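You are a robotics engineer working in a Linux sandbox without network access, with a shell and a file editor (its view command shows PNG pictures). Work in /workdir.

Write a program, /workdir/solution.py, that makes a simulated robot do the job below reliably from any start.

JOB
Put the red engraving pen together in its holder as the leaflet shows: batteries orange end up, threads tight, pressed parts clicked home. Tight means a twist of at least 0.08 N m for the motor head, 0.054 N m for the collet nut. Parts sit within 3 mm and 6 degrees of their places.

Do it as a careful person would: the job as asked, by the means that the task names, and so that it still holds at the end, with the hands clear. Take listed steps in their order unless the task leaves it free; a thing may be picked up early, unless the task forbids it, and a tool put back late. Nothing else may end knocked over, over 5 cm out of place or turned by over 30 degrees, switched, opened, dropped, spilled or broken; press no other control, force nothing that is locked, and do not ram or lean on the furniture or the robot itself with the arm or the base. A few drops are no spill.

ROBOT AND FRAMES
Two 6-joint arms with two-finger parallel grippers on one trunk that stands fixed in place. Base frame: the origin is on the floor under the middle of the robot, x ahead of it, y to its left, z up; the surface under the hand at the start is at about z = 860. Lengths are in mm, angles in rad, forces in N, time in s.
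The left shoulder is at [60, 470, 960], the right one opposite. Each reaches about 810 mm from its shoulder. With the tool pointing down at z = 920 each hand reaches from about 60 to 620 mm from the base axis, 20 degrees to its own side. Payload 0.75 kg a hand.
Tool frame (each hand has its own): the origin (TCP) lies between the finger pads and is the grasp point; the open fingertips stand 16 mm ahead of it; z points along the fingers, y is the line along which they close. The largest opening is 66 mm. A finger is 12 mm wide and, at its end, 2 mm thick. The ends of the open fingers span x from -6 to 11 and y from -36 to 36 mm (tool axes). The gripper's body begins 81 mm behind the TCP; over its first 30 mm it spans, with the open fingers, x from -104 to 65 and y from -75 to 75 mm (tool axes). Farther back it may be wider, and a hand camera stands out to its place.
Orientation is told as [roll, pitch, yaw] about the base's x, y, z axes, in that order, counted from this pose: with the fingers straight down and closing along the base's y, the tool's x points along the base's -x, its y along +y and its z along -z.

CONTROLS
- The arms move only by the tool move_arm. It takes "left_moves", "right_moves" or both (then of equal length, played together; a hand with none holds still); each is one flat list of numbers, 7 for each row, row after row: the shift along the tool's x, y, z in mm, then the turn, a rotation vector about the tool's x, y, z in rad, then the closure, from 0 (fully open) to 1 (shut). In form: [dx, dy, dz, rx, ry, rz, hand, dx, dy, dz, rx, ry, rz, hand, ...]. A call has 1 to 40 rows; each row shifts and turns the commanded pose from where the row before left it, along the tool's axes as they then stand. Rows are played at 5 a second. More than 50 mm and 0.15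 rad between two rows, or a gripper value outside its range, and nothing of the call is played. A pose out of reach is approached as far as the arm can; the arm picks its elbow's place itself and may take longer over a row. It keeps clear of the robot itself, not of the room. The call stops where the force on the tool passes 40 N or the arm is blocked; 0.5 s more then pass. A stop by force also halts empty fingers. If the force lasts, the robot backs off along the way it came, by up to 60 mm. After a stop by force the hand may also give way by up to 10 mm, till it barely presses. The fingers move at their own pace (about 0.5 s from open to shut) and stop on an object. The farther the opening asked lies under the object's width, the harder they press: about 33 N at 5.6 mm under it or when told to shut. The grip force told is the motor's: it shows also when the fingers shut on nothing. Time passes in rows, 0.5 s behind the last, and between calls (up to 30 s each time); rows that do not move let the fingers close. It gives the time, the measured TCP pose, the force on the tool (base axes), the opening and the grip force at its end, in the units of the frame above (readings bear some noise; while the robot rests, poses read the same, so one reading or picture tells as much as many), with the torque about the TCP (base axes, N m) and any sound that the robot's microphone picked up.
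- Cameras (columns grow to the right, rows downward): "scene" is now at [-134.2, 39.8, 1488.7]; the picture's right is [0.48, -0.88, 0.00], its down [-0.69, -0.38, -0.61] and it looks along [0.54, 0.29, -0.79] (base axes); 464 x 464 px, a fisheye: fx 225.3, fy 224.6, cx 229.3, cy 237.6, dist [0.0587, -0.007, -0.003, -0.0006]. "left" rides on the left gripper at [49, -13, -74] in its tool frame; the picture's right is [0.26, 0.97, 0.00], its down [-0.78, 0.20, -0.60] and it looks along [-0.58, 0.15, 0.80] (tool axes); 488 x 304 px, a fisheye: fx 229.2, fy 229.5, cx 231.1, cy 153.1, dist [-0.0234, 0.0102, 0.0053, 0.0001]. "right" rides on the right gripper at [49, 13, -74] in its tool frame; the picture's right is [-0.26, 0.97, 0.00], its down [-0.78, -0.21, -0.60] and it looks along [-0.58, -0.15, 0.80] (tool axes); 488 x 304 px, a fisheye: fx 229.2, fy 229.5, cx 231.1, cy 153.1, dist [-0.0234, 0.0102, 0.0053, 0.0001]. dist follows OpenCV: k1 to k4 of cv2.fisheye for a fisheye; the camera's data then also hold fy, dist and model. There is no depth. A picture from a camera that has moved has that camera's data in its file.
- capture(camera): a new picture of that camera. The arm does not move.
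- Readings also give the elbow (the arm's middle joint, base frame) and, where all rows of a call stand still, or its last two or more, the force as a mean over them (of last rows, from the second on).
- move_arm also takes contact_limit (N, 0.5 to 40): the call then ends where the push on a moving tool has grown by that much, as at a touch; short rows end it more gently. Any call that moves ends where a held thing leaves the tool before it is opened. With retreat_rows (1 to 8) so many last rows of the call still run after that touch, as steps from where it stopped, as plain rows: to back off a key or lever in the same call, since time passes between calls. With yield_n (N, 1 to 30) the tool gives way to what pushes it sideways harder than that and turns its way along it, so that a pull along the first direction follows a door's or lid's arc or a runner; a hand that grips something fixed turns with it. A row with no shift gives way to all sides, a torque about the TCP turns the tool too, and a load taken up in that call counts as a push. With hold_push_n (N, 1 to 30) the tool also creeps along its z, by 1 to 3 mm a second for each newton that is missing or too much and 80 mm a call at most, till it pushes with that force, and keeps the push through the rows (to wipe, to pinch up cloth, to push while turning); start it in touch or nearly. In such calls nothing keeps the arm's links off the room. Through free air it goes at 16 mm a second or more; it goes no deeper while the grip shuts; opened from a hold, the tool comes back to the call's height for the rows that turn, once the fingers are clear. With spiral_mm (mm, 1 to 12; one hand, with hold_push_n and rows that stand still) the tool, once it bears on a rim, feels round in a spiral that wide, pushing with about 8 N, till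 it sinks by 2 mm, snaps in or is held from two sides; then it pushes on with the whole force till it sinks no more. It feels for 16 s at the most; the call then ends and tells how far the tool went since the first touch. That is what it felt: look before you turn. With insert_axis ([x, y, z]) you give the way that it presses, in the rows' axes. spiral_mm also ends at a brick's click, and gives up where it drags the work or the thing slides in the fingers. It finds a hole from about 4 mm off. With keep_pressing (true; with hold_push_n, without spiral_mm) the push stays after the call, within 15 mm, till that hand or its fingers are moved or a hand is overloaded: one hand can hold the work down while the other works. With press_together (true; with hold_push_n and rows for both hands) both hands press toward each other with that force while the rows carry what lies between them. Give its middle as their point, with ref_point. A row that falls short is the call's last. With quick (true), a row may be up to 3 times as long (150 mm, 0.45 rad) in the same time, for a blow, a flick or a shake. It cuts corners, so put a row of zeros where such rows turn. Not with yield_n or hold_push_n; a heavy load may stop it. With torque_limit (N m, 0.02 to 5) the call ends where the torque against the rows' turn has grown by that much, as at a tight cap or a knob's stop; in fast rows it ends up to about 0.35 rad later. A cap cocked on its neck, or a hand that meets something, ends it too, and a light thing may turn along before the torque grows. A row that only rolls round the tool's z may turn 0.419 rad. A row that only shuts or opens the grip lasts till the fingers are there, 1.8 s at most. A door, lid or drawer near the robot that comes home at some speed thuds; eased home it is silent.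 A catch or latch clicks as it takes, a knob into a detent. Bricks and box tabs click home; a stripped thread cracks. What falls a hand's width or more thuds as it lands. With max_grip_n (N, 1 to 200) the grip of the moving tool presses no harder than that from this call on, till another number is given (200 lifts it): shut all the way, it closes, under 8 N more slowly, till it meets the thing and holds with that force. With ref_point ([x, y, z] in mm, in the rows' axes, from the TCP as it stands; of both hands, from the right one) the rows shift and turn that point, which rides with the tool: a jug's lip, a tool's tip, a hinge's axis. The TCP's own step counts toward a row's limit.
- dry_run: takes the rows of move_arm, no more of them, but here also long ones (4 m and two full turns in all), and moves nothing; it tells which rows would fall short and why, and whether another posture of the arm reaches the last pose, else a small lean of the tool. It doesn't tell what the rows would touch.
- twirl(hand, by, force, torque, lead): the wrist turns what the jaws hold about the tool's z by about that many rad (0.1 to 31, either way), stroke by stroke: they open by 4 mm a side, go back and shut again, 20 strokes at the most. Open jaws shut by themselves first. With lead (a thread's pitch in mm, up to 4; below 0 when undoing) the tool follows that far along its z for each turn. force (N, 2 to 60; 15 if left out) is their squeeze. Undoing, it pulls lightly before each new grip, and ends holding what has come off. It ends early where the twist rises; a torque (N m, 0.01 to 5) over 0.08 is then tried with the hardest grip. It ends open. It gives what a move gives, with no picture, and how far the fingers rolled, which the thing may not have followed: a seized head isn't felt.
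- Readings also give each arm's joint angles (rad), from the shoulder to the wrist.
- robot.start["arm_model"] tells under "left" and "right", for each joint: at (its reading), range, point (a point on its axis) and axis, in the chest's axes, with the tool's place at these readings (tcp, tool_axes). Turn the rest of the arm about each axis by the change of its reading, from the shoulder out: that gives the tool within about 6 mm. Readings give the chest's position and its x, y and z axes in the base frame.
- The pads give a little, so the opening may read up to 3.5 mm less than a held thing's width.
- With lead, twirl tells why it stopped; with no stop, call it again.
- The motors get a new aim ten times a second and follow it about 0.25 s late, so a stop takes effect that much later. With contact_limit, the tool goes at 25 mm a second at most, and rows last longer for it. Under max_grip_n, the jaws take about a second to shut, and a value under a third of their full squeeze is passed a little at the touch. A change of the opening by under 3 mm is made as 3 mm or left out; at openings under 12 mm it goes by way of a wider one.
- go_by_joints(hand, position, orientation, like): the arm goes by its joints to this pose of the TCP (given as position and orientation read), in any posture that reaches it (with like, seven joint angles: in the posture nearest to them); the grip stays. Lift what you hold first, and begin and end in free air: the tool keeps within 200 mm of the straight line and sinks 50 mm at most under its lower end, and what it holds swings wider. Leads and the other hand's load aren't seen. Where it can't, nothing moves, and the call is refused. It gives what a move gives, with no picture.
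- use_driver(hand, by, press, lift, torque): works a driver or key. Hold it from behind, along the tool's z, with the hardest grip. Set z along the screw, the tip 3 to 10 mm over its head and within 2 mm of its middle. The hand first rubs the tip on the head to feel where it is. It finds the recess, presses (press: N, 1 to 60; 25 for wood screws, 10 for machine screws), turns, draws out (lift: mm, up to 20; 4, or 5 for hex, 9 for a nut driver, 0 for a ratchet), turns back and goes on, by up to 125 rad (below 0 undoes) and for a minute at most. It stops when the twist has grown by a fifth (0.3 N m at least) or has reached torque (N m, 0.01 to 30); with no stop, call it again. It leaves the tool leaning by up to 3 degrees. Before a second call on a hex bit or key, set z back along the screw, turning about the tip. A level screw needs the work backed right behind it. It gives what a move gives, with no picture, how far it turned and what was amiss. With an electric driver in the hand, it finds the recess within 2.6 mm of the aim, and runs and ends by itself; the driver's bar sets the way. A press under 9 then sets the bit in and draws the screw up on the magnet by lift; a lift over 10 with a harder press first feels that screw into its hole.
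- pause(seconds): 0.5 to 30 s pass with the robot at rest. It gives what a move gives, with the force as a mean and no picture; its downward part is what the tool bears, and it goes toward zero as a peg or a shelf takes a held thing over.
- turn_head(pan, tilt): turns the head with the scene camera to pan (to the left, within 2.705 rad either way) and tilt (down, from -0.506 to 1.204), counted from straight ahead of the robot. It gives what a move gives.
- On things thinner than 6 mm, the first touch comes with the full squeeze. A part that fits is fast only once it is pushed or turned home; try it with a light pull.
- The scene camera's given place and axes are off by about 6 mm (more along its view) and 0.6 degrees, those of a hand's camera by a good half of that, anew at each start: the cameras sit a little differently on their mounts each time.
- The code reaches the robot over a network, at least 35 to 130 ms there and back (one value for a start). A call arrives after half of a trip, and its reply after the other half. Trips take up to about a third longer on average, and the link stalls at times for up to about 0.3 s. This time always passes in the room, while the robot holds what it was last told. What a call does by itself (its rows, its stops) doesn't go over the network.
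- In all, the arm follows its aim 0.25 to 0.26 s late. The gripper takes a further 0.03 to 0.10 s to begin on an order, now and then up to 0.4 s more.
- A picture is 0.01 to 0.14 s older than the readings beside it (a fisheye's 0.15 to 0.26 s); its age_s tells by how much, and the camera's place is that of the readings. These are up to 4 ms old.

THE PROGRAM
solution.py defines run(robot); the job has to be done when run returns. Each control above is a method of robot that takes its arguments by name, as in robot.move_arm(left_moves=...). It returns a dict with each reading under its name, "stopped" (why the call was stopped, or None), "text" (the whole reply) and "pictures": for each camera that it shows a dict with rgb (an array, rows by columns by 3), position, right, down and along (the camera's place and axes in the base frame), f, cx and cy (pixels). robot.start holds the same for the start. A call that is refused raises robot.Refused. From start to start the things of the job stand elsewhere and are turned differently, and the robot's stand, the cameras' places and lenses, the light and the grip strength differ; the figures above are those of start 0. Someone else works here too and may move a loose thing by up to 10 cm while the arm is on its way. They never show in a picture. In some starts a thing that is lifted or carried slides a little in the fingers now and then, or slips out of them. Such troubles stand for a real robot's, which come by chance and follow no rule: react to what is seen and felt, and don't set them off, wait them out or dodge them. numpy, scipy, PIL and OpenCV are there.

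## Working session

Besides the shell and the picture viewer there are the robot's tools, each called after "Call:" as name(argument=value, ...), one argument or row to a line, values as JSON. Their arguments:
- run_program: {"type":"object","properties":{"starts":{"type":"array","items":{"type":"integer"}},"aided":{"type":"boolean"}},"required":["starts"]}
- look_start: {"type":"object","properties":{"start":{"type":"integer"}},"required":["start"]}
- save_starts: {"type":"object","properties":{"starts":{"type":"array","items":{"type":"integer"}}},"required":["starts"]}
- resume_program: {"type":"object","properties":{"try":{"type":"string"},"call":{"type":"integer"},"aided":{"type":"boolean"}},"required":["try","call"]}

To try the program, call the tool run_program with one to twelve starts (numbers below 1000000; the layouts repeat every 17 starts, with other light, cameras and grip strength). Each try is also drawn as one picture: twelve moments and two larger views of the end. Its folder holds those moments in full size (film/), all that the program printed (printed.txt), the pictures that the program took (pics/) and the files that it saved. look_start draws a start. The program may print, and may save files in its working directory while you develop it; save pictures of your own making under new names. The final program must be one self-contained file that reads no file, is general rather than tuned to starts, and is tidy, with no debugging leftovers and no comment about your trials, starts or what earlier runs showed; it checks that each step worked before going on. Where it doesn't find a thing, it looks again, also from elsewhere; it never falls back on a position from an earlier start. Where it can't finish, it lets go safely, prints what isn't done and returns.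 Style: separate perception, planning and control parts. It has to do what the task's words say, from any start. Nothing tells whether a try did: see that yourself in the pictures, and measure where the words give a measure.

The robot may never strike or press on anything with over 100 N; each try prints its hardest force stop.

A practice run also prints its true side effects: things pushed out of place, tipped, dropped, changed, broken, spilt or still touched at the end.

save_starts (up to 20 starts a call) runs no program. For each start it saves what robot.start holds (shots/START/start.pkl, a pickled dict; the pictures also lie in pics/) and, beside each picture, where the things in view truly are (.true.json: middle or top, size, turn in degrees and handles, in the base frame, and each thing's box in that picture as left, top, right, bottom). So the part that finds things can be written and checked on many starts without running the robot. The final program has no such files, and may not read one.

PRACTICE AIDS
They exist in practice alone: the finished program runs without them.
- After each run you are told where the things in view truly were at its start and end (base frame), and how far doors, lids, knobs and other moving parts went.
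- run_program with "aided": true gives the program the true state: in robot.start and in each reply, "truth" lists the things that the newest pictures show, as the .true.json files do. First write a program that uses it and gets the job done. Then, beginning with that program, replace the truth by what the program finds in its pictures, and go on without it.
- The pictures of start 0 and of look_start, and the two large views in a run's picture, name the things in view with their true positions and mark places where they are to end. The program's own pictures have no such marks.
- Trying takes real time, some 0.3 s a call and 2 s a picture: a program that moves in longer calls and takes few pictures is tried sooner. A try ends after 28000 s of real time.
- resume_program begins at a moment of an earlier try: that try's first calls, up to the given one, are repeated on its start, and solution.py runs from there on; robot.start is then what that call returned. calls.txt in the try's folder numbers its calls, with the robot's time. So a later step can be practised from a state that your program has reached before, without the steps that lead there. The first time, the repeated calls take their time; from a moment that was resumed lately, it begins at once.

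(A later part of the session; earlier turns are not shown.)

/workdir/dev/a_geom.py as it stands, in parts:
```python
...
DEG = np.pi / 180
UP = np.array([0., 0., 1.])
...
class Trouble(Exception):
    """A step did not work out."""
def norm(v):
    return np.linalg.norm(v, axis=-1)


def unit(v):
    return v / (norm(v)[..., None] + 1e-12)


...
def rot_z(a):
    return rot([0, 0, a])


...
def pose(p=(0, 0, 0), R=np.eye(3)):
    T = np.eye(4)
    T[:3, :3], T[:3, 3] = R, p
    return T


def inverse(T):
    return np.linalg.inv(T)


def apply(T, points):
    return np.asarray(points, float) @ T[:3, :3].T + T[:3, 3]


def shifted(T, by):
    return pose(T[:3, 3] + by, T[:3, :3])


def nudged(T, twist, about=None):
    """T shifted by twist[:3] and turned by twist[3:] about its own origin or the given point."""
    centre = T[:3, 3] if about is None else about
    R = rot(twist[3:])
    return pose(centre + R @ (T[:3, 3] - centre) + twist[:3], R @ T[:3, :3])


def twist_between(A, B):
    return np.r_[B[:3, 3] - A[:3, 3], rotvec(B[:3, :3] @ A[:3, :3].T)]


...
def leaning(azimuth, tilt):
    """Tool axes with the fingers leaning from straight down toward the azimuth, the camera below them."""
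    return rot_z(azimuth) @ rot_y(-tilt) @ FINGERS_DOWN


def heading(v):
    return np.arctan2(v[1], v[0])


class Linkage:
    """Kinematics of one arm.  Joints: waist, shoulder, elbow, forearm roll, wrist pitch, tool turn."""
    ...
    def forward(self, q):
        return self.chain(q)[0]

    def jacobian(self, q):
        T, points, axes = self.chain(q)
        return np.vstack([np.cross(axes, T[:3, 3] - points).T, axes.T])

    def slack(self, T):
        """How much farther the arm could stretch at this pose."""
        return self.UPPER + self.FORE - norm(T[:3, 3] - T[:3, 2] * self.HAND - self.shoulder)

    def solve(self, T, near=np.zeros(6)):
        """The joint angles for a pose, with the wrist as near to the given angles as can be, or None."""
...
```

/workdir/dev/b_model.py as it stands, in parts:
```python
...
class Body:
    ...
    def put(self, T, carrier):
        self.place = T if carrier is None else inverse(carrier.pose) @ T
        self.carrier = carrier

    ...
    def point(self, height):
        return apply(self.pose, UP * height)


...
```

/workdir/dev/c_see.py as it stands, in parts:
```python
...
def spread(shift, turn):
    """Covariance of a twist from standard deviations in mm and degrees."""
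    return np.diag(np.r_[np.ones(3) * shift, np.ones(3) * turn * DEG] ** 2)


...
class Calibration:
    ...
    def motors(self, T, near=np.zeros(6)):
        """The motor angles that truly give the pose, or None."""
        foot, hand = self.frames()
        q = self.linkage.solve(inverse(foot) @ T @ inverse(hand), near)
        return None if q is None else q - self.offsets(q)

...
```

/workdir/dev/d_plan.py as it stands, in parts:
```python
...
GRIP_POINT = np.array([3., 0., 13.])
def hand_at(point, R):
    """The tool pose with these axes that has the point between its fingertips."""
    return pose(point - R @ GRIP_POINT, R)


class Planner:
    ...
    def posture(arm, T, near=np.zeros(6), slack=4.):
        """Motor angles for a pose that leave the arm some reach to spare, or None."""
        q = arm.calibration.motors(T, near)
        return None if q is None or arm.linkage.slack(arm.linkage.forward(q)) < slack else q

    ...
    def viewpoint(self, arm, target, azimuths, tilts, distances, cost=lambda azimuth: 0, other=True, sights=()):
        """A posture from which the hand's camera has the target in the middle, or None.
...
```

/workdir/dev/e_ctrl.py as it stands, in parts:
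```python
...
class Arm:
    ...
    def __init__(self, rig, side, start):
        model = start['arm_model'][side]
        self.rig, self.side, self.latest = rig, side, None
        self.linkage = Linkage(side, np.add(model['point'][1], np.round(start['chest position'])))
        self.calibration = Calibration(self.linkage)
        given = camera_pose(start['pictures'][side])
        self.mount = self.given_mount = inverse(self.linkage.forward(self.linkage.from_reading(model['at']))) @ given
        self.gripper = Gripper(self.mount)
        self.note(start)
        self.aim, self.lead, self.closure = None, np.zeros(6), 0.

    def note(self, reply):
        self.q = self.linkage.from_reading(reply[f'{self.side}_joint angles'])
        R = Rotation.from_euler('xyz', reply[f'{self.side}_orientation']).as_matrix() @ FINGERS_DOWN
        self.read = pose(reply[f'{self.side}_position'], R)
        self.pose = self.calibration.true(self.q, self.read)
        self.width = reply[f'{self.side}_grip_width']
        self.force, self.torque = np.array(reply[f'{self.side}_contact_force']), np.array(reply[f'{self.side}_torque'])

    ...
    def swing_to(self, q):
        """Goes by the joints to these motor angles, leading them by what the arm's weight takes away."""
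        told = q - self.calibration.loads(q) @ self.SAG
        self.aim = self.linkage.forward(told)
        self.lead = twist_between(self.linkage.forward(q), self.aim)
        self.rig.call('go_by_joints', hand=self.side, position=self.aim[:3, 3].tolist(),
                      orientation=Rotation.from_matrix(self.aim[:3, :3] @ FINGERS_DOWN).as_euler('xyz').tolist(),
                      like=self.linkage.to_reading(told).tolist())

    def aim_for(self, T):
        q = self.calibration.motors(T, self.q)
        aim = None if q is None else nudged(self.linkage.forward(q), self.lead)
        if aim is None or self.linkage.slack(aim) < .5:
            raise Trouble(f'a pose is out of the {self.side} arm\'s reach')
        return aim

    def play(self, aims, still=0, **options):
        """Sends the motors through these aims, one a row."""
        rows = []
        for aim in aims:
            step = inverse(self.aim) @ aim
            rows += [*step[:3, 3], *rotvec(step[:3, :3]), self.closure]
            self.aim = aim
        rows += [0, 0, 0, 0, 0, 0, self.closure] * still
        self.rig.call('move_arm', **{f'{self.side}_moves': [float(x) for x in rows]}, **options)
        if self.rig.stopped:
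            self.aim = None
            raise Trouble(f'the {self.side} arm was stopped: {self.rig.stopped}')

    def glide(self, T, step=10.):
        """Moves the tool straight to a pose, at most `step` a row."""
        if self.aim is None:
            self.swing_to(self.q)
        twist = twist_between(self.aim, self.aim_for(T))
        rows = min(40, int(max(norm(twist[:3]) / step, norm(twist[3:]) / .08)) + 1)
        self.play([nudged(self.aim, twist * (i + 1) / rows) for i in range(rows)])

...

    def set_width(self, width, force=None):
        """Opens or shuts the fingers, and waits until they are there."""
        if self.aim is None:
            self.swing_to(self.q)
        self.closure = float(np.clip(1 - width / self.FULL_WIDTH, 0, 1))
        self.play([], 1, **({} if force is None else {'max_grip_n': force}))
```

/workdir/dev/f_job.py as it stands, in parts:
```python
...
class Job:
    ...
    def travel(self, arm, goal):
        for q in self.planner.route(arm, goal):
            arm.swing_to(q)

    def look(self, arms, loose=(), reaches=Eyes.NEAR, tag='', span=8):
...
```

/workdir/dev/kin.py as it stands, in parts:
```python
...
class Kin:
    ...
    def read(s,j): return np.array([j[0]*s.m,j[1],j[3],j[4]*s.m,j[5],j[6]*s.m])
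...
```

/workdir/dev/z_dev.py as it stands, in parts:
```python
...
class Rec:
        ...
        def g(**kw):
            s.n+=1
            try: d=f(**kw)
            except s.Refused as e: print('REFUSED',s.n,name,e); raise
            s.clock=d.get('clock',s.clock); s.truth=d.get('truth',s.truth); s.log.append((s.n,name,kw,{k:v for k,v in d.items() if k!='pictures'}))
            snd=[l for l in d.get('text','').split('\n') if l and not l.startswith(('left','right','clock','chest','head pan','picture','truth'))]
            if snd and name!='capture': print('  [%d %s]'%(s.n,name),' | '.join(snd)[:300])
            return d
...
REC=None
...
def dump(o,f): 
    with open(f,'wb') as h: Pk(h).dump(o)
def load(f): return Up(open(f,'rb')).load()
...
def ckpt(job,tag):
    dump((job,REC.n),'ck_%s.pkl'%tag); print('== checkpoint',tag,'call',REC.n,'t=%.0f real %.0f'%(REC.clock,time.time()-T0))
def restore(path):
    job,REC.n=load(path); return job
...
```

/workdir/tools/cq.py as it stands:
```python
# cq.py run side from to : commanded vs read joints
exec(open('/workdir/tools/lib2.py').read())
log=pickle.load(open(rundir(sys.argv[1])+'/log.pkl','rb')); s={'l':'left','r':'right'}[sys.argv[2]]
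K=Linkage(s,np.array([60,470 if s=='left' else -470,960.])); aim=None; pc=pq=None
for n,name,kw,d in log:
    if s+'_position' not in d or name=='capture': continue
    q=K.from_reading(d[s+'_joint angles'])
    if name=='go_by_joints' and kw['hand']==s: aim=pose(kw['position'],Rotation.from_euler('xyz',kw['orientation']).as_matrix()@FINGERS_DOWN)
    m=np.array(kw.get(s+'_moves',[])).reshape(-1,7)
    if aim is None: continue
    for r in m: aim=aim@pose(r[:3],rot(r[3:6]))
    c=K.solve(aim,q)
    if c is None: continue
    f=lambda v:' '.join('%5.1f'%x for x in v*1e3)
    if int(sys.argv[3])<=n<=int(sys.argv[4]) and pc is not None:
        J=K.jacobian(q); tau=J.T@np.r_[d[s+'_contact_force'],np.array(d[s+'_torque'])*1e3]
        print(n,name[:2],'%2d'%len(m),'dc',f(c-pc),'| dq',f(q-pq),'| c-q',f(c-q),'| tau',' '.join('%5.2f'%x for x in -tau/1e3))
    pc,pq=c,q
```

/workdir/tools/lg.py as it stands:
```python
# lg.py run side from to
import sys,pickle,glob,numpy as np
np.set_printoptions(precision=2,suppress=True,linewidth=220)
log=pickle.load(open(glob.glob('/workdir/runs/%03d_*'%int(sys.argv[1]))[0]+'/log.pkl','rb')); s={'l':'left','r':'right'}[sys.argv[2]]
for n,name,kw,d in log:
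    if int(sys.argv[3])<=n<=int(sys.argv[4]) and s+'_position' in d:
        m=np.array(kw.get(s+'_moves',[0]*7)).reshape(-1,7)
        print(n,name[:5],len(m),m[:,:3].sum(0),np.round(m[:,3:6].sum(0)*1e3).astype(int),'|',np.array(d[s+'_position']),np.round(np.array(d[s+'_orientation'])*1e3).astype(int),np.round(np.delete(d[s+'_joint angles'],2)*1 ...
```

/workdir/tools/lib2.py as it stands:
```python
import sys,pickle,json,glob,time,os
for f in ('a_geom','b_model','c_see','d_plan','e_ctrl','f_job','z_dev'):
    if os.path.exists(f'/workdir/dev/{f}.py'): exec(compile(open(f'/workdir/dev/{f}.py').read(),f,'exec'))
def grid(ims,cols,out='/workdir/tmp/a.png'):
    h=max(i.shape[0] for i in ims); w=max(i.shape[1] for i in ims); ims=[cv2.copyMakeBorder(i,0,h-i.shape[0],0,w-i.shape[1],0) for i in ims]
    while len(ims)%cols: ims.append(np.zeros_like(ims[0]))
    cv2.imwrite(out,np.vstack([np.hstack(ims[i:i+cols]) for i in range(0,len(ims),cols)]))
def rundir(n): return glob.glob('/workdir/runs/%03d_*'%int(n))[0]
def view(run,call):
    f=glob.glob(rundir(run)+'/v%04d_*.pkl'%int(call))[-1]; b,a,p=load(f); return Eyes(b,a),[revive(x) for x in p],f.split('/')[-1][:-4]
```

View /workdir/tmp/a.png

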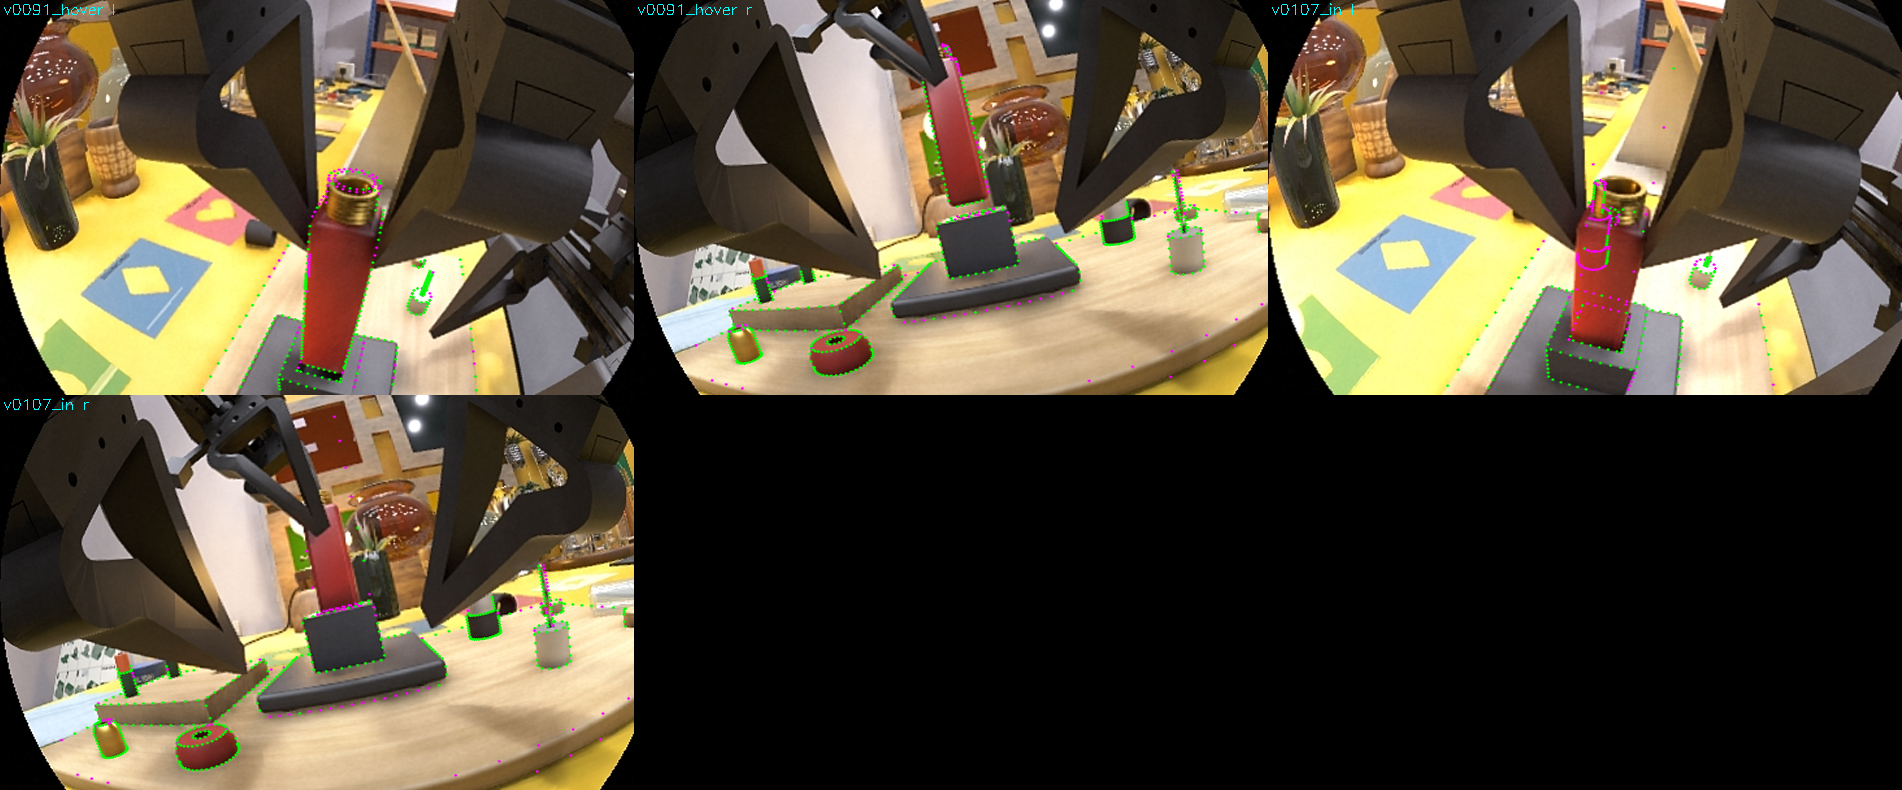

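```bash
cd /workdir && cat >> tools/lib2.py <<'E'
COL=[(200,0,0),(0,0,220),(0,150,0),(0,140,255),(160,0,160),(120,120,0),(0,0,0)]
def plot(curves,title='',w=310,h=300):
    im=np.full((h,w,3),255,'u1'); X=np.concatenate([c[0] for c in curves]); Y=np.concatenate([c[1] for c in curves])
    x0,x1,y0,y1=X.min(),X.max()+1e-9,Y.min(),Y.max()+1e-9
    fx=lambda x:(30+(x-x0)/(x1-x0)*(w-38)); fy=lambda y:(h-18-(y-y0)/(y1-y0)*(h-36))
    for lo,hi,ax in ((x0,x1,0),(y0,y1,1)):
        st=10**np.floor(np.log10((hi-lo)/2.5)); st*=1 if (hi-lo)/st<8 else 2 if (hi-lo)/st<16 else 5
        for v in np.arange(np.ceil(lo/st),hi/st)*st:
            if ax==0: cv2.line(im,(int(fx(v)),15),(int(fx(v)),h-15),(220,)*3); cv2.putText(im,'%g'%round(v,4),(int(fx(v))-8,h-3),0,.35,(0,0,0))
            else: cv2.line(im,(28,int(fy(v))),(w,int(fy(v))),(220,)*3); cv2.putText(im,'%g'%round(v,4),(0,int(fy(v))+3),0,.35,(0,0,0))
    for (x,y),c in zip(curves,COL):
        P=np.c_[fx(np.array(x)),fy(np.array(y))].round().astype(int); cv2.polylines(im,[P],False,c,1,cv2.LINE_AA)
        for p in P: cv2.circle(im,tuple(p.tolist()),2,c,-1)
    cv2.putText(im,title,(35,11),0,.4,(0,0,0)); return im
E
cat > tmp/p.py <<'E'
exec(open('/workdir/tools/lib2.py').read())
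out=pickle.load(open('/workdir/runs/010_start13/out.pkl','rb')); K=Linkage('left',np.array([60,470,960.])); A=[];B=[];C=[]
for j in range(6):
    o=[x for x in out if x[0]=='j' and x[1]==j]; c=np.array([x[3] for x in o]); q=np.array([x[4] for x in o]); p=np.array([x[5][:3,3] for x in o])
    col=K.jacobian(q[0])[:3,j]; x=(c[:,j]-q[0,j])*1e3
    A.append(plot([(x,(q[:,j]-q[0,j])*1e3)]+[(x,(p-p[0])@col/(col@col)*1e3)]*(j<5),'joint %d'%j)); B.append(plot([(np.arange(len(q)),(q-q[0])[:,k]*1e3) for k in range(6)]))
for j in range(3):
    o=[x for x in out if x[0]=='m' and x[1]==j]; c=np.array([K.forward(x[3])[:3,3] for x in o]); p=np.array([x[5][:3,3] for x in o]); q=np.array([x[4] for x in o])
    C+=[plot([(c[:,j]-p[0,j],p[:,k]-p[0,k]) for k in range(3)],'move %d'%j),plot([(np.arange(len(q)),(q-q[0])[:,k]*1e3) for k in range(6)])]
grid(A+B+C,6); print(np.diff([x[-1] for x in out])[[3,50,200]])
E
python tmp/p.py
```

```text
[0.8 0.8 0.8]
```

View /workdir/tmp/a.png

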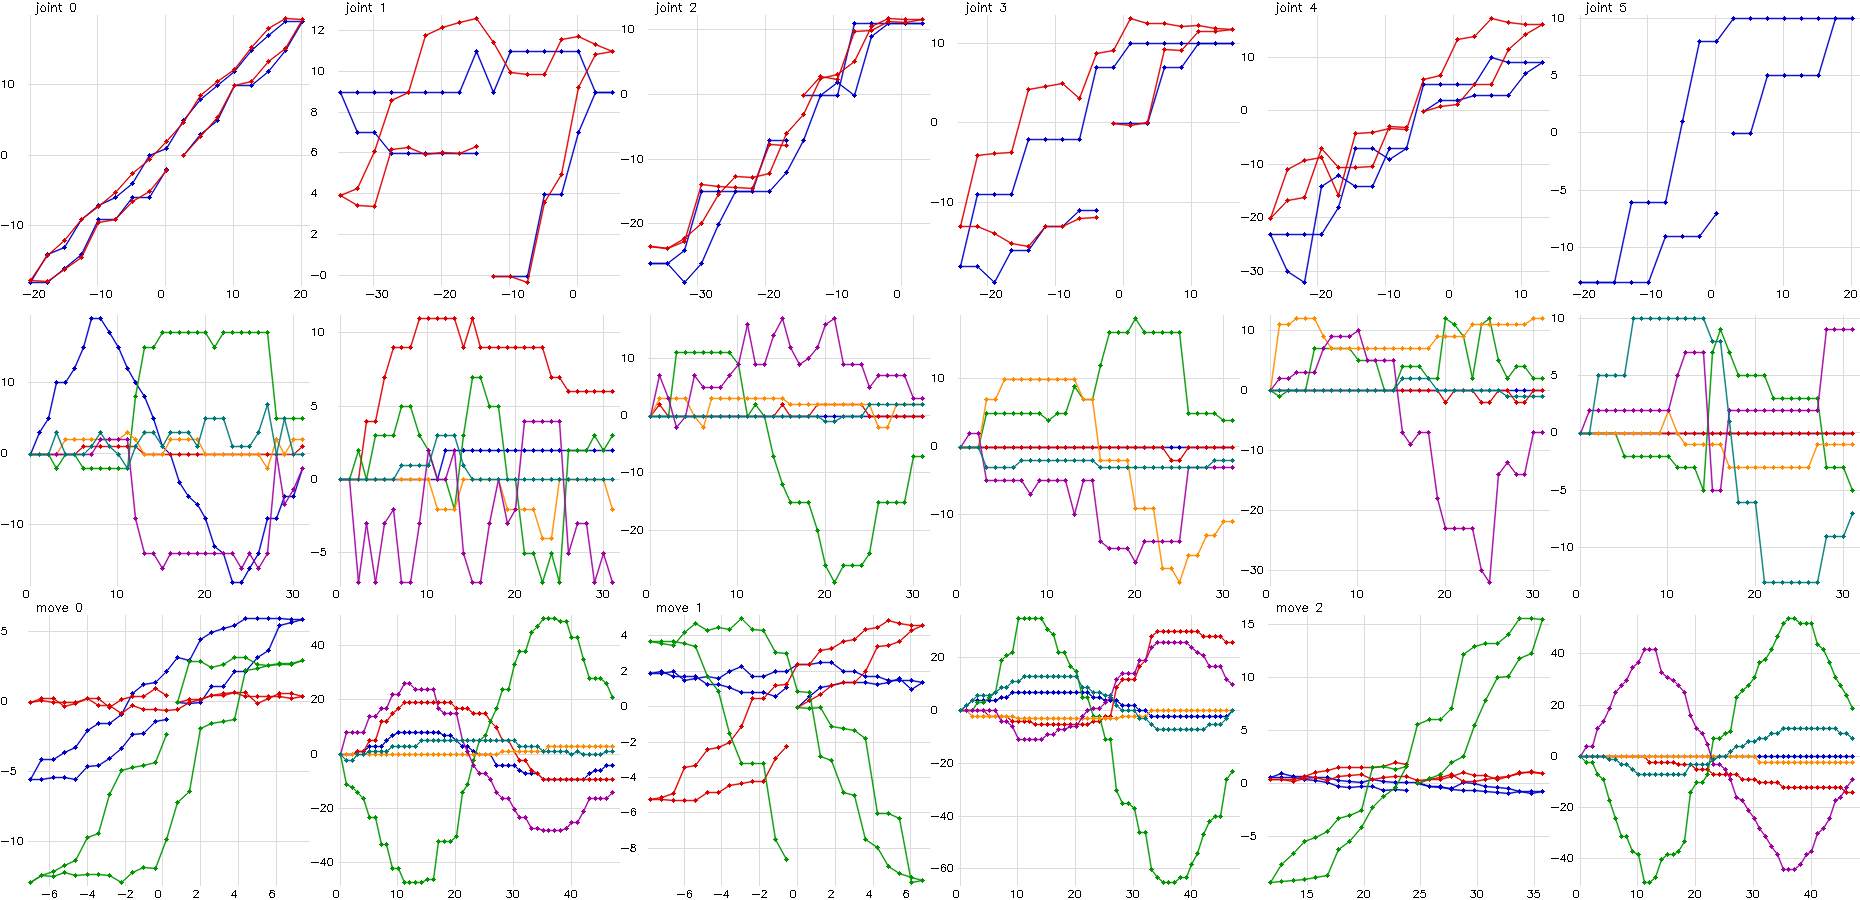

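```bash
cd /workdir
python - <<'E'
s=open('/workdir/dev/e_ctrl.py').read()
a=s.index("    def aim_for(")
b=s.index("    def play(")
s=s[:a]+s[b:]
a=s.index("    def glide(")
b=s.index("    def set_width(")
s=s[:a]+'''    def move(self, twist, step=10., **options):
        """Shifts and turns the aim by a twist, at most `step` a row."""
        if self.aim is None:
            self.swing_to(self.q)
        twist = np.r_[twist, np.zeros(6 - len(twist))]
        if self.linkage.slack(nudged(self.aim, twist)) < .5:
            raise Trouble(f'a pose is out of the {self.side} arm\\'s reach')
        rows = min(40, int(max(norm(twist[:3]) / step, norm(twist[3:]) / .08)) + 1)
        self.play([nudged(self.aim, twist * (i + 1) / rows) for i in range(rows)], **options)

    def glide(self, T, step=10.):
        """Moves the tool straight to a pose."""
        q = self.calibration.motors(T, self.q)
        if q is None:
            raise Trouble(f'a pose is out of the {self.side} arm\\'s reach')
        self.move(twist_between(self.read, self.linkage.forward(q)), step)

    def miss(self, T, point):
        """How far the tool's own point lies from where the pose would have it."""
        return apply(T, point) - apply(self.pose, point)

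    def steer(self, across, down):
        """Shifts the tool sideways and down.  Drawing in makes the arm droop, so it is lifted for that."""
        outward = unit((self.pose[:3, 3] - self.linkage.shoulder)[:2])
        self.move(np.r_[across, 2 * max(0, -across @ outward) - down], 4.)

    def lower(self, T, point, within=.4, pace=5., touch=7., tries=30, log=False):
        """Comes down on a pose from above, inside a funnel that narrows to `within`.  Returns the height left."""
        last = None
        for _ in range(tries):
            miss = self.miss(T, point)
            height, off = -miss[2], norm(miss[:2])
            if log: print('      ', REC.n, miss, self.force)
            if (height < .8 and off < within) or (self.force[2] > touch and last is not None and last - height < .5):
                break
            room = height - 4 * max(0, off - within)
            self.steer(miss[:2] * .8, np.clip(min(room, 1 + room / 2), 0, pace))
            last = height
        return -self.miss(T, point)[2]

'''+s[b:]
s=s.replace("        self.lead = twist_between(self.linkage.forward(q), self.aim)\n","").replace("self.aim, self.lead, self.closure = None, np.zeros(6), 0.","self.aim, self.closure = None, 0.")
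open('/workdir/dev/e_ctrl.py','w').write(s)
E
cat >> dev/z_dev.py <<'E'
def truth(*names):
    for t in REC.truth or []:
        if any(n in t['name'] for n in names): print('   TRUE',t['name'],t['centre'],'yaw',t['yaw'],'tilt',t['tilt'],t['foot_top_z'])
def resume(robot,path):
    J=restore('/workdir/runs/'+path)
    for a in J.arms: a.note(robot.start)
    return J
E
cat > dev/xc.py <<'E'
HELD=spread((.5,.3,.5),(1,1,.5)); STAND=spread((.6,.6,.1),(.3,.3,2)); PEN=spread((.3,.3,.2),(.7,.7,1))
def pick(J,a,part,h,az,tilt,opening,force,lift=50):
    R=leaning(az*DEG,tilt*DEG); g=lambda d=0:shifted(hand_at(part.point(h),R),UP*d); top=max(part.length-h,0)+6
    J.travel(a,J.planner.posture(a,g(top+30))); a.set_width(opening)
    a.glide(g(top+18)); a.lower(g(top),GRIP_POINT,1.)
    J.look([a],[(part,STAND)],tag='pre')
    n=REC.n; a.lower(g(),GRIP_POINT,.5); print('  lowered',REC.n-n,a.miss(g(),GRIP_POINT))
    a.set_width(0,force); print('  grip',a.width,a.miss(g(),GRIP_POINT))
    J.look([a],[(part,STAND)],tag='shut'); part.put(part.pose,a)
    a.move(UP*(lift+12),4)
def observe(J,a,tgt,az,tilts=(45,35,55),d=(160,190)):
    q=J.planner.viewpoint(a,tgt,(az+np.array([0,15,-15,30,-30]))*DEG,tilts,d,lambda x:abs(x-az*DEG),sights=np.array([tgt])); J.travel(a,q)
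def seat(a,part,base,z,az=None):
    """tool pose that puts the part's foot at height z on base's axis"""
    F=base.pose@pose(UP*z); T=F@inverse(part.place)
    if az is not None: T=F@pose(R=rot_z(az*DEG-heading(T[:3,2])))@inverse(part.place)
    return T
E
cat > dev/x4.py <<'E'
def main(robot):
    J=resume(robot,'008_start13/ck_held.pkl'); L,R=J.arms; P=J.planner; REC.n=54; L.aim=R.aim=None
    b=J.parts['barrel']; H=J.holder; foot=lambda:b.place[:3,3]
    for a in J.arms: a.swing_to(a.q)
    J.look([L,R],[(b,HELD)],tag='hover')
    L.glide(seat(L,b,H,42+18)); L.lower(seat(L,b,H,42+5),foot(),log=1)
    J.look([L,R],[(b,HELD)],tag='hover'); truth('barrel')
    L.lower(seat(L,b,H,42+1),foot(),log=1); print('left',L.lower(seat(L,b,H,8),foot(),1.5,log=1))
    for i in range(8): L.move(-UP*2); print(REC.n,b.pose[:3,3],L.force)
    L.move(UP*14); print(b.pose[:3,3],L.force)
    L.set_width(40); b.put(b.pose,H); L.move(UP*60)
    J.look([L,R],[(b,PEN*4)],tag='placed'); truth('barrel','holder'); ckpt(J,'barrel')
    for name in ('battery','second battery'):
        c=J.parts[name]; pick(J,L,c,38,-90,25,24,10)
        J.travel(L,P.posture(L,seat(L,c,b,96+28,-70)))
        if name=='battery': observe(J,R,b.point(100),25)
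        J.look([L,R],[(c,HELD),(b,PEN)],tag='hover')
        L.glide(seat(L,c,b,96+18,-70)); L.lower(seat(L,c,b,96+5,-70),c.place[:3,3],log=1)
        J.look([L,R],[(c,HELD),(b,PEN)],tag='hover'); truth('battery')
        L.lower(seat(L,c,b,96+1,-70),c.place[:3,3],log=1); print('left',L.lower(seat(L,c,b,96-30,-70),c.place[:3,3],1.5,log=1))
        L.set_width(24); c.put(b.pose@pose(UP*(4 if name=='battery' else 48)),b); L.move(UP*45)
        J.look([L,R],[(b,PEN)],tag='placed'); truth('battery'); ckpt(J,name[:3])
E
sed -i 's/z_dev.py \$1.py/z_dev.py xc.py $1.py/' mk; ./mk x4
```

```text
(no output)
```

Call:
resume_program(
  try="009_start13",
  call=54,
  aided=true,
)

```text
start 13: the program ran to its end; ended at 197 s after 163 calls; force stops 0; side effects: ek cell1 is still touched; picture: runs/011_start13/film.png
truly, at the start (base frame, mm): battery barrel middle [383.0, 34.0, 917.0], turned -90.0 degrees; battery middle [383.0, 89.0, 891.0], turned -90.0 degrees; battery middle [328.0, 89.0, 891.0], turned -90.0 degrees; rubber grip sleeve middle [456.0, -201.0, 872.0], turned 97.0 degrees; motor head middle [380.0, -152.0, 902.0], turned -90.0 degrees; nose ring middle [275.0, -5.0, 873.0], turned -90.0 degrees; yellow-banded burr middle [295.0, -152.0, 893.0], turned -90.0 degrees; collet nut middle [271.0, 52.0, 877.0], turned -90.0 degrees; clear guard cap middle [321.0, -233.0, 878.0], turned -53.0 degrees; pen parts board middle [335.0, -60.0, 872.0], turned -90.0 degrees; assembly holder middle [355.0, -60.0, 890.0], turned -90.0 degrees; engraving pen leaflet middle [322.0, -509.0, 993.0], turned -90.0 degrees; polishing cloth middle [335.0, 246.0, 861.0], its own corners [[236.0, 353.0, 861.0], [225.0, 159.0, 861.0], [422.0,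 146.0, 862.0], [433.0, 340.0, 862.0]], 100% lying open; heart stencil middle [530.0, -235.0, 860.0], turned -94.0 degrees; star stencil middle [535.0, -370.0, 860.0], turned -87.0 degrees; leaf stencil middle [530.0, 35.0, 860.0], turned -92.0 degrees
truly, at the end (base frame, mm): battery barrel middle [354.0, -7.0, 909.0], turned 90.0 degrees; battery middle [353.0, -63.0, 902.0], turned -58.0 degrees; battery middle [328.0, 88.0, 941.0], turned -90.0 degrees; rubber grip sleeve middle [456.0, -201.0, 872.0], turned 97.0 degrees; motor head middle [380.0, -152.0, 902.0], turned -90.0 degrees; nose ring middle [275.0, -5.0, 873.0], turned -90.0 degrees; yellow-banded burr middle [295.0, -152.0, 893.0], turned -90.0 degrees; collet nut middle [271.0, 52.0, 877.0], turned -90.0 degrees; clear guard cap middle [321.0, -233.0, 878.0], turned -53.0 degrees; assembly holder middle [355.0, -60.0, 890.0], turned -90.0 degrees; pen parts board middle [335.0, -60.0, 872.0], turned -90.0 degrees; polishing cloth middle [335.0, 246.0, 861.0], its own corners [[236.0, 353.0, 861.0], [225.0, 159.0, 861.0], [422.0, 146.0, 862.0], [433.0, 340.0, 862.0]], 100% lying open; leaf stencil middle [530.0, 35.0, 860.0], turned -92.0 degrees; silver polish tin lid middle [505.0, 250.0, 879.0], turned -90.0 degrees; silver polish tin middle [505.0, 250.0, 870.0], turned -90.0 degrees; top left drawer unit drawer middle [453.0, 35.0, 744.0], slid to 0.0 (shut 0.0, open 475.0)
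truly, parts that move: top left drawer unit drawer slides from 0 (shut) to 475 (open) mm: 0 at the start, 0 to 0 on the way, 0 at the end
```

```bash
cd /workdir && cat > pr <<'E'
#!/bin/sh
cat /workdir/runs/$(printf %03d $1)_*/printed.txt | tr -s ' ' | cut -c1-${2:-200}
E
chmod +x pr; ./pr 11 | head -120
```

```text
 look 59 hover l [-0.42 0.97 3.62 -0.42 -0.24 -0.17] 0.57 r [-0.6 1.7 1.35 0.62 -0.43 0.19] 0.55
 barrel [354.6 -59.64 942.69] axis [-0.68 0.35] yaw -0.5 moved [-0.12 0.76 3. -0.24 -0.18 -0.24] sd [0.12 0.16 0.17 0.17 0.09 0.39] 0.60/98 0.37/62
 60 [ 0.85 -0.74 -18.26] [ 1.4 -3.6 3.3]
 61 [ -0.04 0.06 -16.47] [ 1.1 -1.3 3.6]
 62 [-0.1 -0.39 -8.8 ] [ 1.1 -2.4 2.5]
 63 [-0.32 -0.77 -2.28] [ 2. -3.9 3. ]
 64 [-0.19 -0.96 -2.07] [ 0.1 -1.4 2.2]
 65 [-0.19 -0.95 -1.97] [-0.6 2.5 0.6]
 66 [-0.2 -0.99 -1.85] [-1.4 2.7 0.5]
 67 [-0.68 -0.55 -0.83] [-7.1 10.5 -4.5]
 68 [ 1.04 0.64 -1.14] [-7.3 10.9 -3.8]
 69 [ 1.03 0.9 -1.25] [-6.8 9.8 -2.9]
 70 [ 1.05 0.93 -1.25] [-4.5 6. -2. ]
 71 [-0.25 0.24 -2.35] [-7.1 11.1 -4.2]
 72 [-0.41 0.24 -2.24] [-1.1 0.5 1.9]
 73 [-0.56 -0.04 -0.02] [ 2. -2.3 1.5]
 74 [-0.57 -0.06 0.18] [ 1.1 -2. 2. ]
 75 [-0.57 -0.06 0.28] [ 2.3 -2.1 2.4]
 76 [-0.57 -0.05 0.48] [ 1. -0.1 0.5]
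 77 [-0.1 -0.44 2.19] [ 3.8 -4.5 2.5]
 78 [-0.1 -0.44 2.29] [-1.7 3. -0.9]
 79 [-0.1 -0.44 2.29] [-1.5 2.4 -1.1]
 80 [-0.11 -0.34 2.29] [-1.3 3. -0.7]
 look 83 hover l [-0.4 0.81 -0.14 -0.36 -0.17 -0.09] 0.58 r [-0.06 -0.03 -0.08 0.01 -0.01 0.01] 0.60
 barrel [354.78 -60.25 914.23] axis [-0.23 0.41] yaw -0.3 moved [-0.25 0.33 -0.02 -0.54 -0.07 -0.09] sd [0.13 0.14 0.14 0.14 0.1 0.34] 0.60/98 0.60/65
 TRUE battery barrel [354.0, -60.0, 962.0] yaw -91.0 tilt 0 [914.0, 1010.0]
 83 [ 0.22 0.25 -2.23] [-1.7 2.3 -0.2]
 84 [ 0.15 -0.67 -1.69] [ 0.3 -0.1 0.3]
 85 [-0.12 -0.18 -1.7 ] [ 1.8 -3.4 2.1]
 86 [-0.38 -0.31 0.83] [ 2.8 -5. 2.2]
 87 [0.47 0.1 1.23] [0.1 1.2 0.3]
 88 [0.47 0.2 1.23] [-1.8 4.3 -1.1]
 89 [0.47 0.2 1.23] [ 0. -0.3 0.4]
 90 [0.47 0.13 1.33] [0. 0.4 0.4]
 91 [0.47 0.13 1.33] [-0.1 0.9 1.4]
 92 [0.46 0.09 1.45] [-2.7 4.5 -1.8]
 93 [0.46 0.09 1.45] [-2.6 3.7 -1.3]
 94 [0.46 0.09 1.45] [-2.4 4. -1.7]
 95 [-1.22 -0.72 1.25] [-6.5 8.8 -2.5]
 96 [-1.32 -0.73 1.25] [-2.7 4.7 -1.2]
 97 [-1.11 -0.41 1.24] [-5.4 8.5 -3.7]
 98 [-0.23 0.18 1.42] [0.9 1.2 0.6]
 98 [ -0.23 0.18 -33.58] [0.9 1.2 0.6]
 99 [ -1.06 1.86 -33.01] [ 5.5 -6.2 8.5]
 100 [ -0.97 2.03 -32.99] [ 7.3 -9.2 9.5]
left 32.993431596187065
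101 [355.89 -62.12 909.93] [ 5.6 -7.5 9.2]
102 [355.97 -62.16 909.97] [ 5. -6.4 11.6]
103 [356.42 -62.57 909.89] [ 5.7 -5.9 12.3]
104 [356.71 -63.02 909.83] [ 4.5 -5.1 12.8]
105 [356.95 -63.76 909.87] [ 5.1 -5.3 12.7]
106 [356.9 -63.84 909.85] [ 4.8 -5.4 14.3]
107 [356.91 -63.87 909.86] [ 4.3 -4.7 13.5]
108 [357.07 -64.21 909.93] [ 4.5 -4.8 15.4]
[354.84 -60.12 909.63] [-5.9 7.8 -1. ]
 look 114 placed l [-0.28 0.77 0.43 0.03 -0.03 -0.04] 0.32 r [ 0.08 0.16 0.06 -0. -0. 0. ] 0.48
 barrel [354.6 -61.14 909.68] axis [0.12 1.67] yaw -1.3 moved [ 0.05 -0.16 0.04 -0.12 0.72 -1.19] sd [0.34 0.24 0.35 0.33 0.29 0.87] 0.05/66 0.05/73
 TRUE battery barrel [354.0, -8.0, 909.0] yaw 90.0 tilt 113 [880.0, 938.0]
 TRUE assembly holder [355.0, -60.0, 890.0] yaw -90.0 tilt 0 [869.0, 911.0]
== checkpoint barrel call 114 t=103 real 43
 look 127 pre l [ 0.61 -0.92 -3.29 -0.18 0.06 0.45] 0.53
 battery [383.26 88.7 869. ] axis [ 0.03 -0.02] yaw 0.0 moved [-0.04 -0.1 0. 0.02 0.03 0. ] sd [0.18 0.3 0.1 0.28 0.25 1.99] 0.65/34
 lowered 10 [-0.03 0.44 4.53]
 grip 9.4 [-0.28 1.16 4.34]
 look 140 shut l [ 0.04 -0.18 0.07 -0.01 0.03 0.05] 0.58
 battery [383.67 88.58 869. ] axis [ 0.07 -0.05] yaw 0.0 moved [ 0.41 -0.12 -0. 0.04 0.03 -0. ] sd [0.17 0.31 0.1 0.28 0.25 1.99] 0.54/22
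 look 147 hover l [-0.53 0.69 1.28 0.09 0.02 -0.19] 0.38 r [ 0.1 0.36 -0.81 -0.31 0.13 -0.19] 0.49
 battery [ 353.9 -55.99 1039.16] axis [-1.04 1.58] yaw 18.0 moved [-0.07 0.79 1.1 0.3 -0.71 -0.17] sd [0.15 0.23 0.26 0.43 0.34 0.5 ] 0.59/35 0.76/28
 barrel [354.68 -61.17 909.71] axis [0.76 1.35] yaw -1.1 moved [ 0.08 -0.03 0.03 0.32 0.64 0.11] sd [0.27 0.22 0.18 0.26 0.3 0.92] 0.07/49 0.03/80
 148 [ -0.39 -0.88 -14.9 ] [ 1.8 -4. 3.4]
 149 [-0.88 0.37 -9.35] [-1.6 2.6 -0.5]
 150 [-0.35 -0.43 -1.72] [ 2.9 -6.1 3.5]
 151 [-0.28 -0.42 -1.39] [-0.2 -0.1 0.9]
 152 [-0.59 -0.07 -1.5 ] [0. 0. 1.3]
 153 [-0.49 0.27 0.63] [ 3.6 -4.8 3.8]
 154 [-0.2 -0.23 2.56] [0. 0.3 0.4]
 look 157 hover l [ 0.04 0.32 0.66 0.02 -0.02 -0.09] 0.39 r [-0.01 0.12 -0.05 0.01 0.02 -0. ] 0.48
 battery [ 356.17 -58.79 1009.3 ] axis [1.14 0.84] yaw 21.2 moved [ 0.13 0.22 0.6 0.01 -0.11 -0.09] sd [0.15 0.22 0.25 0.42 0.36 0.5 ] 0.52/35 0.78/29
 barrel [354.67 -61.19 909.74] axis [1.64 1.42] yaw -1.4 moved [-0.01 -0.02 0.04 -0.07 0.87 -0.24] sd [0.25 0.22 0.18 0.28 0.27 0.92] 0.03/58 0.01/80
 TRUE battery barrel [354.0, -8.0, 909.0] yaw 90.0 tilt 113 [880.0, 938.0]
 TRUE battery [357.0, -59.0, 1031.0] yaw -69.0 tilt 2 [1009.0, 1054.0]
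 TRUE battery [328.0, 89.0, 891.0] yaw -90.0 tilt 0 [869.0, 913.0]
 157 [ 1.28 0.01 -2.62] [-1.7 1.2 -1.8]
 158 [ 1.29 -0.35 -2.25] [ 0.6 -0.9 -0.7]
 159 [ 1.14 -0.14 -4.56] [-6.2 9.3 -5.8]
 160 [ 1.14 -0.24 -4.56] [-1.1 1.8 0.2]
 161 [ 0.82 -0.23 -4.59] [-4.1 5.7 -1.6]
 162 [-0.38 1.08 -3.39] [ 1.8 -4.3 3.5]
 163 [-0.58 0.9 -2.98] [0. 1.2 0. ]
 164 [-0.55 0.84 -1.89] [ 3.8 -5.3 3.4]
 165 [-0.17 -0.15 -1.84] [-1.8 2.1 -1.9]
 166 [ 0.05 -0.52 0.58] [ 2.8 -3.9 1.6]
 167 [ 0.05 -0.51 0.58] [ 0.7 -1.5 -0.5]
 168 [ 0.05 -0.51 0.58] [-0.3 -0.9 0.3]
 169 [ 0.03 -0.5 0.54] [-0.1 0.1 0.5]
 170 [ 0.01 -0.55 0.47] [-4.4 7.3 -4.2]
 171 [-0.58 0.51 -3.1 ] [-5.1 7.3 -3.9]
 172 [-0.55 0.5 -3.07] [-3.6 4.8 -2.4]
 173 [-0.32 0.31 -1.85] [ 3.4 -4.8 3.6]
 174 [-0.47 0.28 0.86] [ 3.6 -6.8 3.8]
 175 [-0.03 -0.25 2.69] [ 5.7 -7.9 3.5]
 175 [ -0.92 -1.02 -28.29] [ 5.7 -7.9 3.5]
 176 [ -0.3 -0.36 -19.74] [ 6.4 -10.3 4.1]
 177 [ -0.19 -0.37 -11.59] [ 8.1 -12. 4.1]
 178 [ 0.33 0.12 -3.54] [ 5.4 -8.7 0.6]
 179 [ 0.01 0.73 -3.48] [ 7.7 -12.1 3.7]
 180 [0.46 0.01 0.46] [ 8.4 -13.7 3.8]
left -0.46271295290125636
 look 185 placed l [-0.3 0.33 0.21 0.04 0.01 0.03] 0.33 r [ 0.1 -0. 0.08 -0.01 0.01 -0.01] 0.45
 barrel [354.6 -61.14 909.72] axis [1.76 1.43] yaw -1.4 moved [-0.07 0.05 -0.02 -0.01 0.12 0.03] sd [0.27 0.23 0.18 0.29 0.31 0.95] 0.03/48 0.01/77
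 TRUE battery barrel [354.0, -7.0, 909.0] yaw 90.0 tilt 113 [880.0, 937.0]
 TRUE battery [353.0, -63.0, 902.0] yaw -58.0 tilt 30 [880.0, 925.0]
 TRUE battery [328.0, 89.0, 891.0] yaw -90.0 tilt 0 [869.0, 913.0]
== checkpoint bat call 185 t=166 real 107
 look 197 pre l [ 0.08 -1.46 -2.39 -0.05 0.06 0.26] 0.42
 second battery [328.41 88.71 869. ] axis [-0.06 -0.03] yaw -0.0 moved [ 0.01 -0.09 0. 0.03 -0.06 -0. ] sd [0.2 0.3 0.1 0.28 0.25 1.99] 0.69/34
 lowered 16 [0.09 0.08 3.26]
 grip 9.1 [-0.75 0.29 2.54]
 look 216 shut l [-0.05 0.06 -0.27 0. -0.1 0.06] 0.43
 second battery [328.88 88.62 869.01] axis [ 0.04 -0.06] yaw -0.0 moved [ 0.47 -0.09 0.01 0.03 0.09 0. ] sd [0.19 0.32 0.1 0.28 0.26 1.99] 0.63/20
```

View /workdir/runs/011_start13/film.png

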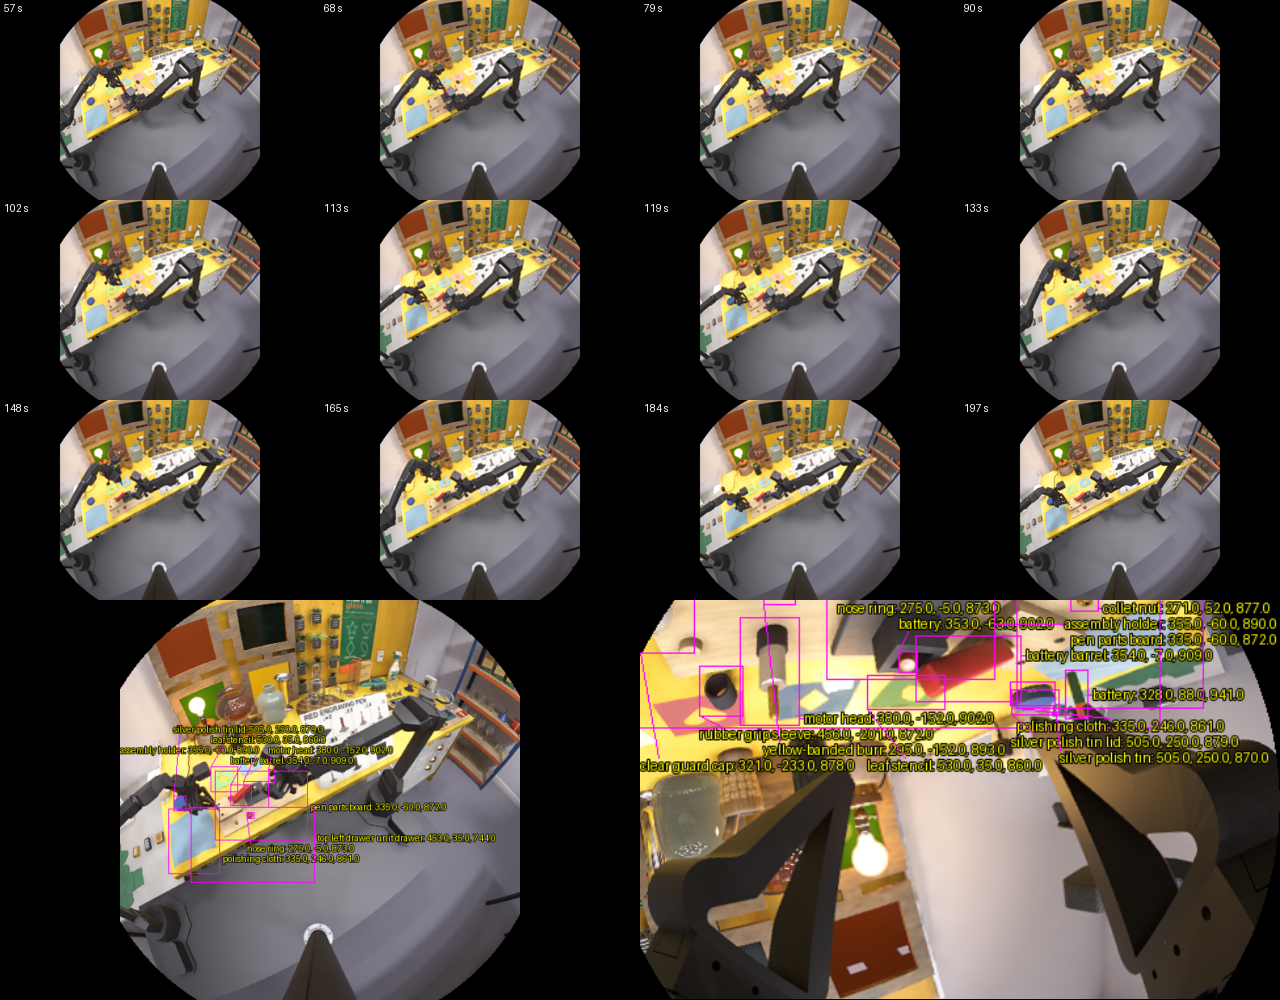

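```bash
cd /workdir && cat > dev/x5.py <<'E'
def main(robot):
    J=resume(robot,'008_start13/ck_held.pkl'); L,R=J.arms; REC.n=54; L.swing_to(L.q); out=[]
    rad=unit((L.read[:3,3]-L.linkage.shoulder)*[1,1,0]); tan=np.cross(UP,rad); z=np.zeros(3); Rr=L.read[:3,:3]
    for j,(tw,n) in enumerate([(np.r_[tan*.2,z],30),(np.r_[rad*.2,z],30),(np.r_[UP*.5,z],36),(np.r_[z,Rr[:,0]*.0015],20),(np.r_[z,Rr[:,1]*.0015],20)]):
        for k in [1]*n+[-1]*n:
            L.move(tw*k,still=1); out.append((j,L.aim,L.q,L.read,L.force,L.torque,REC.clock))
    pickle.dump(out,open('out.pkl','wb'))
E
./mk x5
```

```text
(no output)
```

Call:
resume_program(
  try="009_start13",
  call=54,
)

```text
start 13: the program ran to its end; ended at 318 s after 273 calls; force stops 0; side effects: ek barrel is still touched; picture: runs/012_start13/film.png
truly, at the start (base frame, mm): battery barrel middle [383.0, 34.0, 917.0], turned -90.0 degrees; battery middle [383.0, 89.0, 891.0], turned -90.0 degrees; battery middle [328.0, 89.0, 891.0], turned -90.0 degrees; rubber grip sleeve middle [456.0, -201.0, 872.0], turned 97.0 degrees; motor head middle [380.0, -152.0, 902.0], turned -90.0 degrees; nose ring middle [275.0, -5.0, 873.0], turned -90.0 degrees; yellow-banded burr middle [295.0, -152.0, 893.0], turned -90.0 degrees; collet nut middle [271.0, 52.0, 877.0], turned -90.0 degrees; clear guard cap middle [321.0, -233.0, 878.0], turned -53.0 degrees; pen parts board middle [335.0, -60.0, 872.0], turned -90.0 degrees; assembly holder middle [355.0, -60.0, 890.0], turned -90.0 degrees; engraving pen leaflet middle [322.0, -509.0, 993.0], turned -90.0 degrees; polishing cloth middle [335.0, 246.0, 861.0], its own corners [[236.0, 353.0, 861.0], [225.0, 159.0, 861.0], [422.0,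 146.0, 862.0], [433.0, 340.0, 862.0]], 100% lying open; heart stencil middle [530.0, -235.0, 860.0], turned -94.0 degrees; star stencil middle [535.0, -370.0, 860.0], turned -87.0 degrees; leaf stencil middle [530.0, 35.0, 860.0], turned -92.0 degrees
truly, at the end (base frame, mm): battery barrel middle [353.0, -59.0, 982.0], turned -92.0 degrees; battery middle [383.0, 89.0, 891.0], turned -90.0 degrees; battery middle [328.0, 89.0, 891.0], turned -90.0 degrees; rubber grip sleeve middle [456.0, -201.0, 872.0], turned 97.0 degrees; motor head middle [380.0, -152.0, 902.0], turned -90.0 degrees; nose ring middle [275.0, -5.0, 873.0], turned -90.0 degrees; yellow-banded burr middle [295.0, -152.0, 893.0], turned -90.0 degrees; collet nut middle [271.0, 52.0, 877.0], turned -90.0 degrees; clear guard cap middle [321.0, -233.0, 878.0], turned -53.0 degrees; pen parts board middle [335.0, -60.0, 872.0], turned -90.0 degrees; assembly holder middle [355.0, -60.0, 890.0], turned -90.0 degrees; diamond stencil middle [535.0, -100.0, 860.0], turned -88.0 degrees; leaf stencil middle [530.0, 35.0, 860.0], turned -92.0 degrees; top left drawer unit drawer middle [453.0, 35.0, 744.0], slid to 0.0 (shut 0.0, open 475.0); heart stencil middle [530.0, -235.0, 860.0], turned -94.0 degrees; polishing cloth middle [335.0, 246.0, 861.0], its own corners [[236.0, 353.0, 861.0], [225.0, 159.0, 861.0], [422.0, 146.0, 862.0], [433.0, 340.0, 862.0]], 100% lying open
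truly, parts that move: top left drawer unit drawer slides from 0 (shut) to 475 (open) mm: 0 at the start, 0 to 0 on the way, 0 at the end
```

```bash
cd /workdir && ./pr 12; cat > tmp/p.py <<'E'
exec(open('/workdir/tools/lib2.py').read())
out=pickle.load(open('/workdir/runs/012_start13/out.pkl','rb')); K=Linkage('left',np.array([60,470,960.])); A=[];B=[];C=[];D=[]
rad=unit((out[0][3][:3,3]-K.shoulder)*[1,1,0]); M=np.array([np.cross(UP,rad),rad,UP])
for j in range(5):
    o=[x for x in out if x[0]==j]; q=np.array([x[2] for x in o]); p=np.array([x[3][:3,3] for x in o])@M.T; n=np.arange(len(o)); c=np.array([K.solve(x[1],x[2]) for x in o])
    A.append(plot([(n,p[:,k]-p[0,k]) for k in range(2 if j<3 else 3)],'tan rad (z)',385,245)); B.append(plot([(n,(q-q[0])[:,k]*1e3) for k in range(6)],'q',385,245))
    C.append(plot([(n,(c-q)[:,k]*1e3) for k in range(6)],'c-q',385,245)); F=np.array([x[4] for x in o])@M.T; D.append(plot([(n,F[:,k]) for k in range(3)]+[(n,p[:,2]-p[0,2])],'F, z',385,245))
grid(A+B+C+D,5)
E
python tmp/p.py
```

```text
calls 327 real 239
 
```

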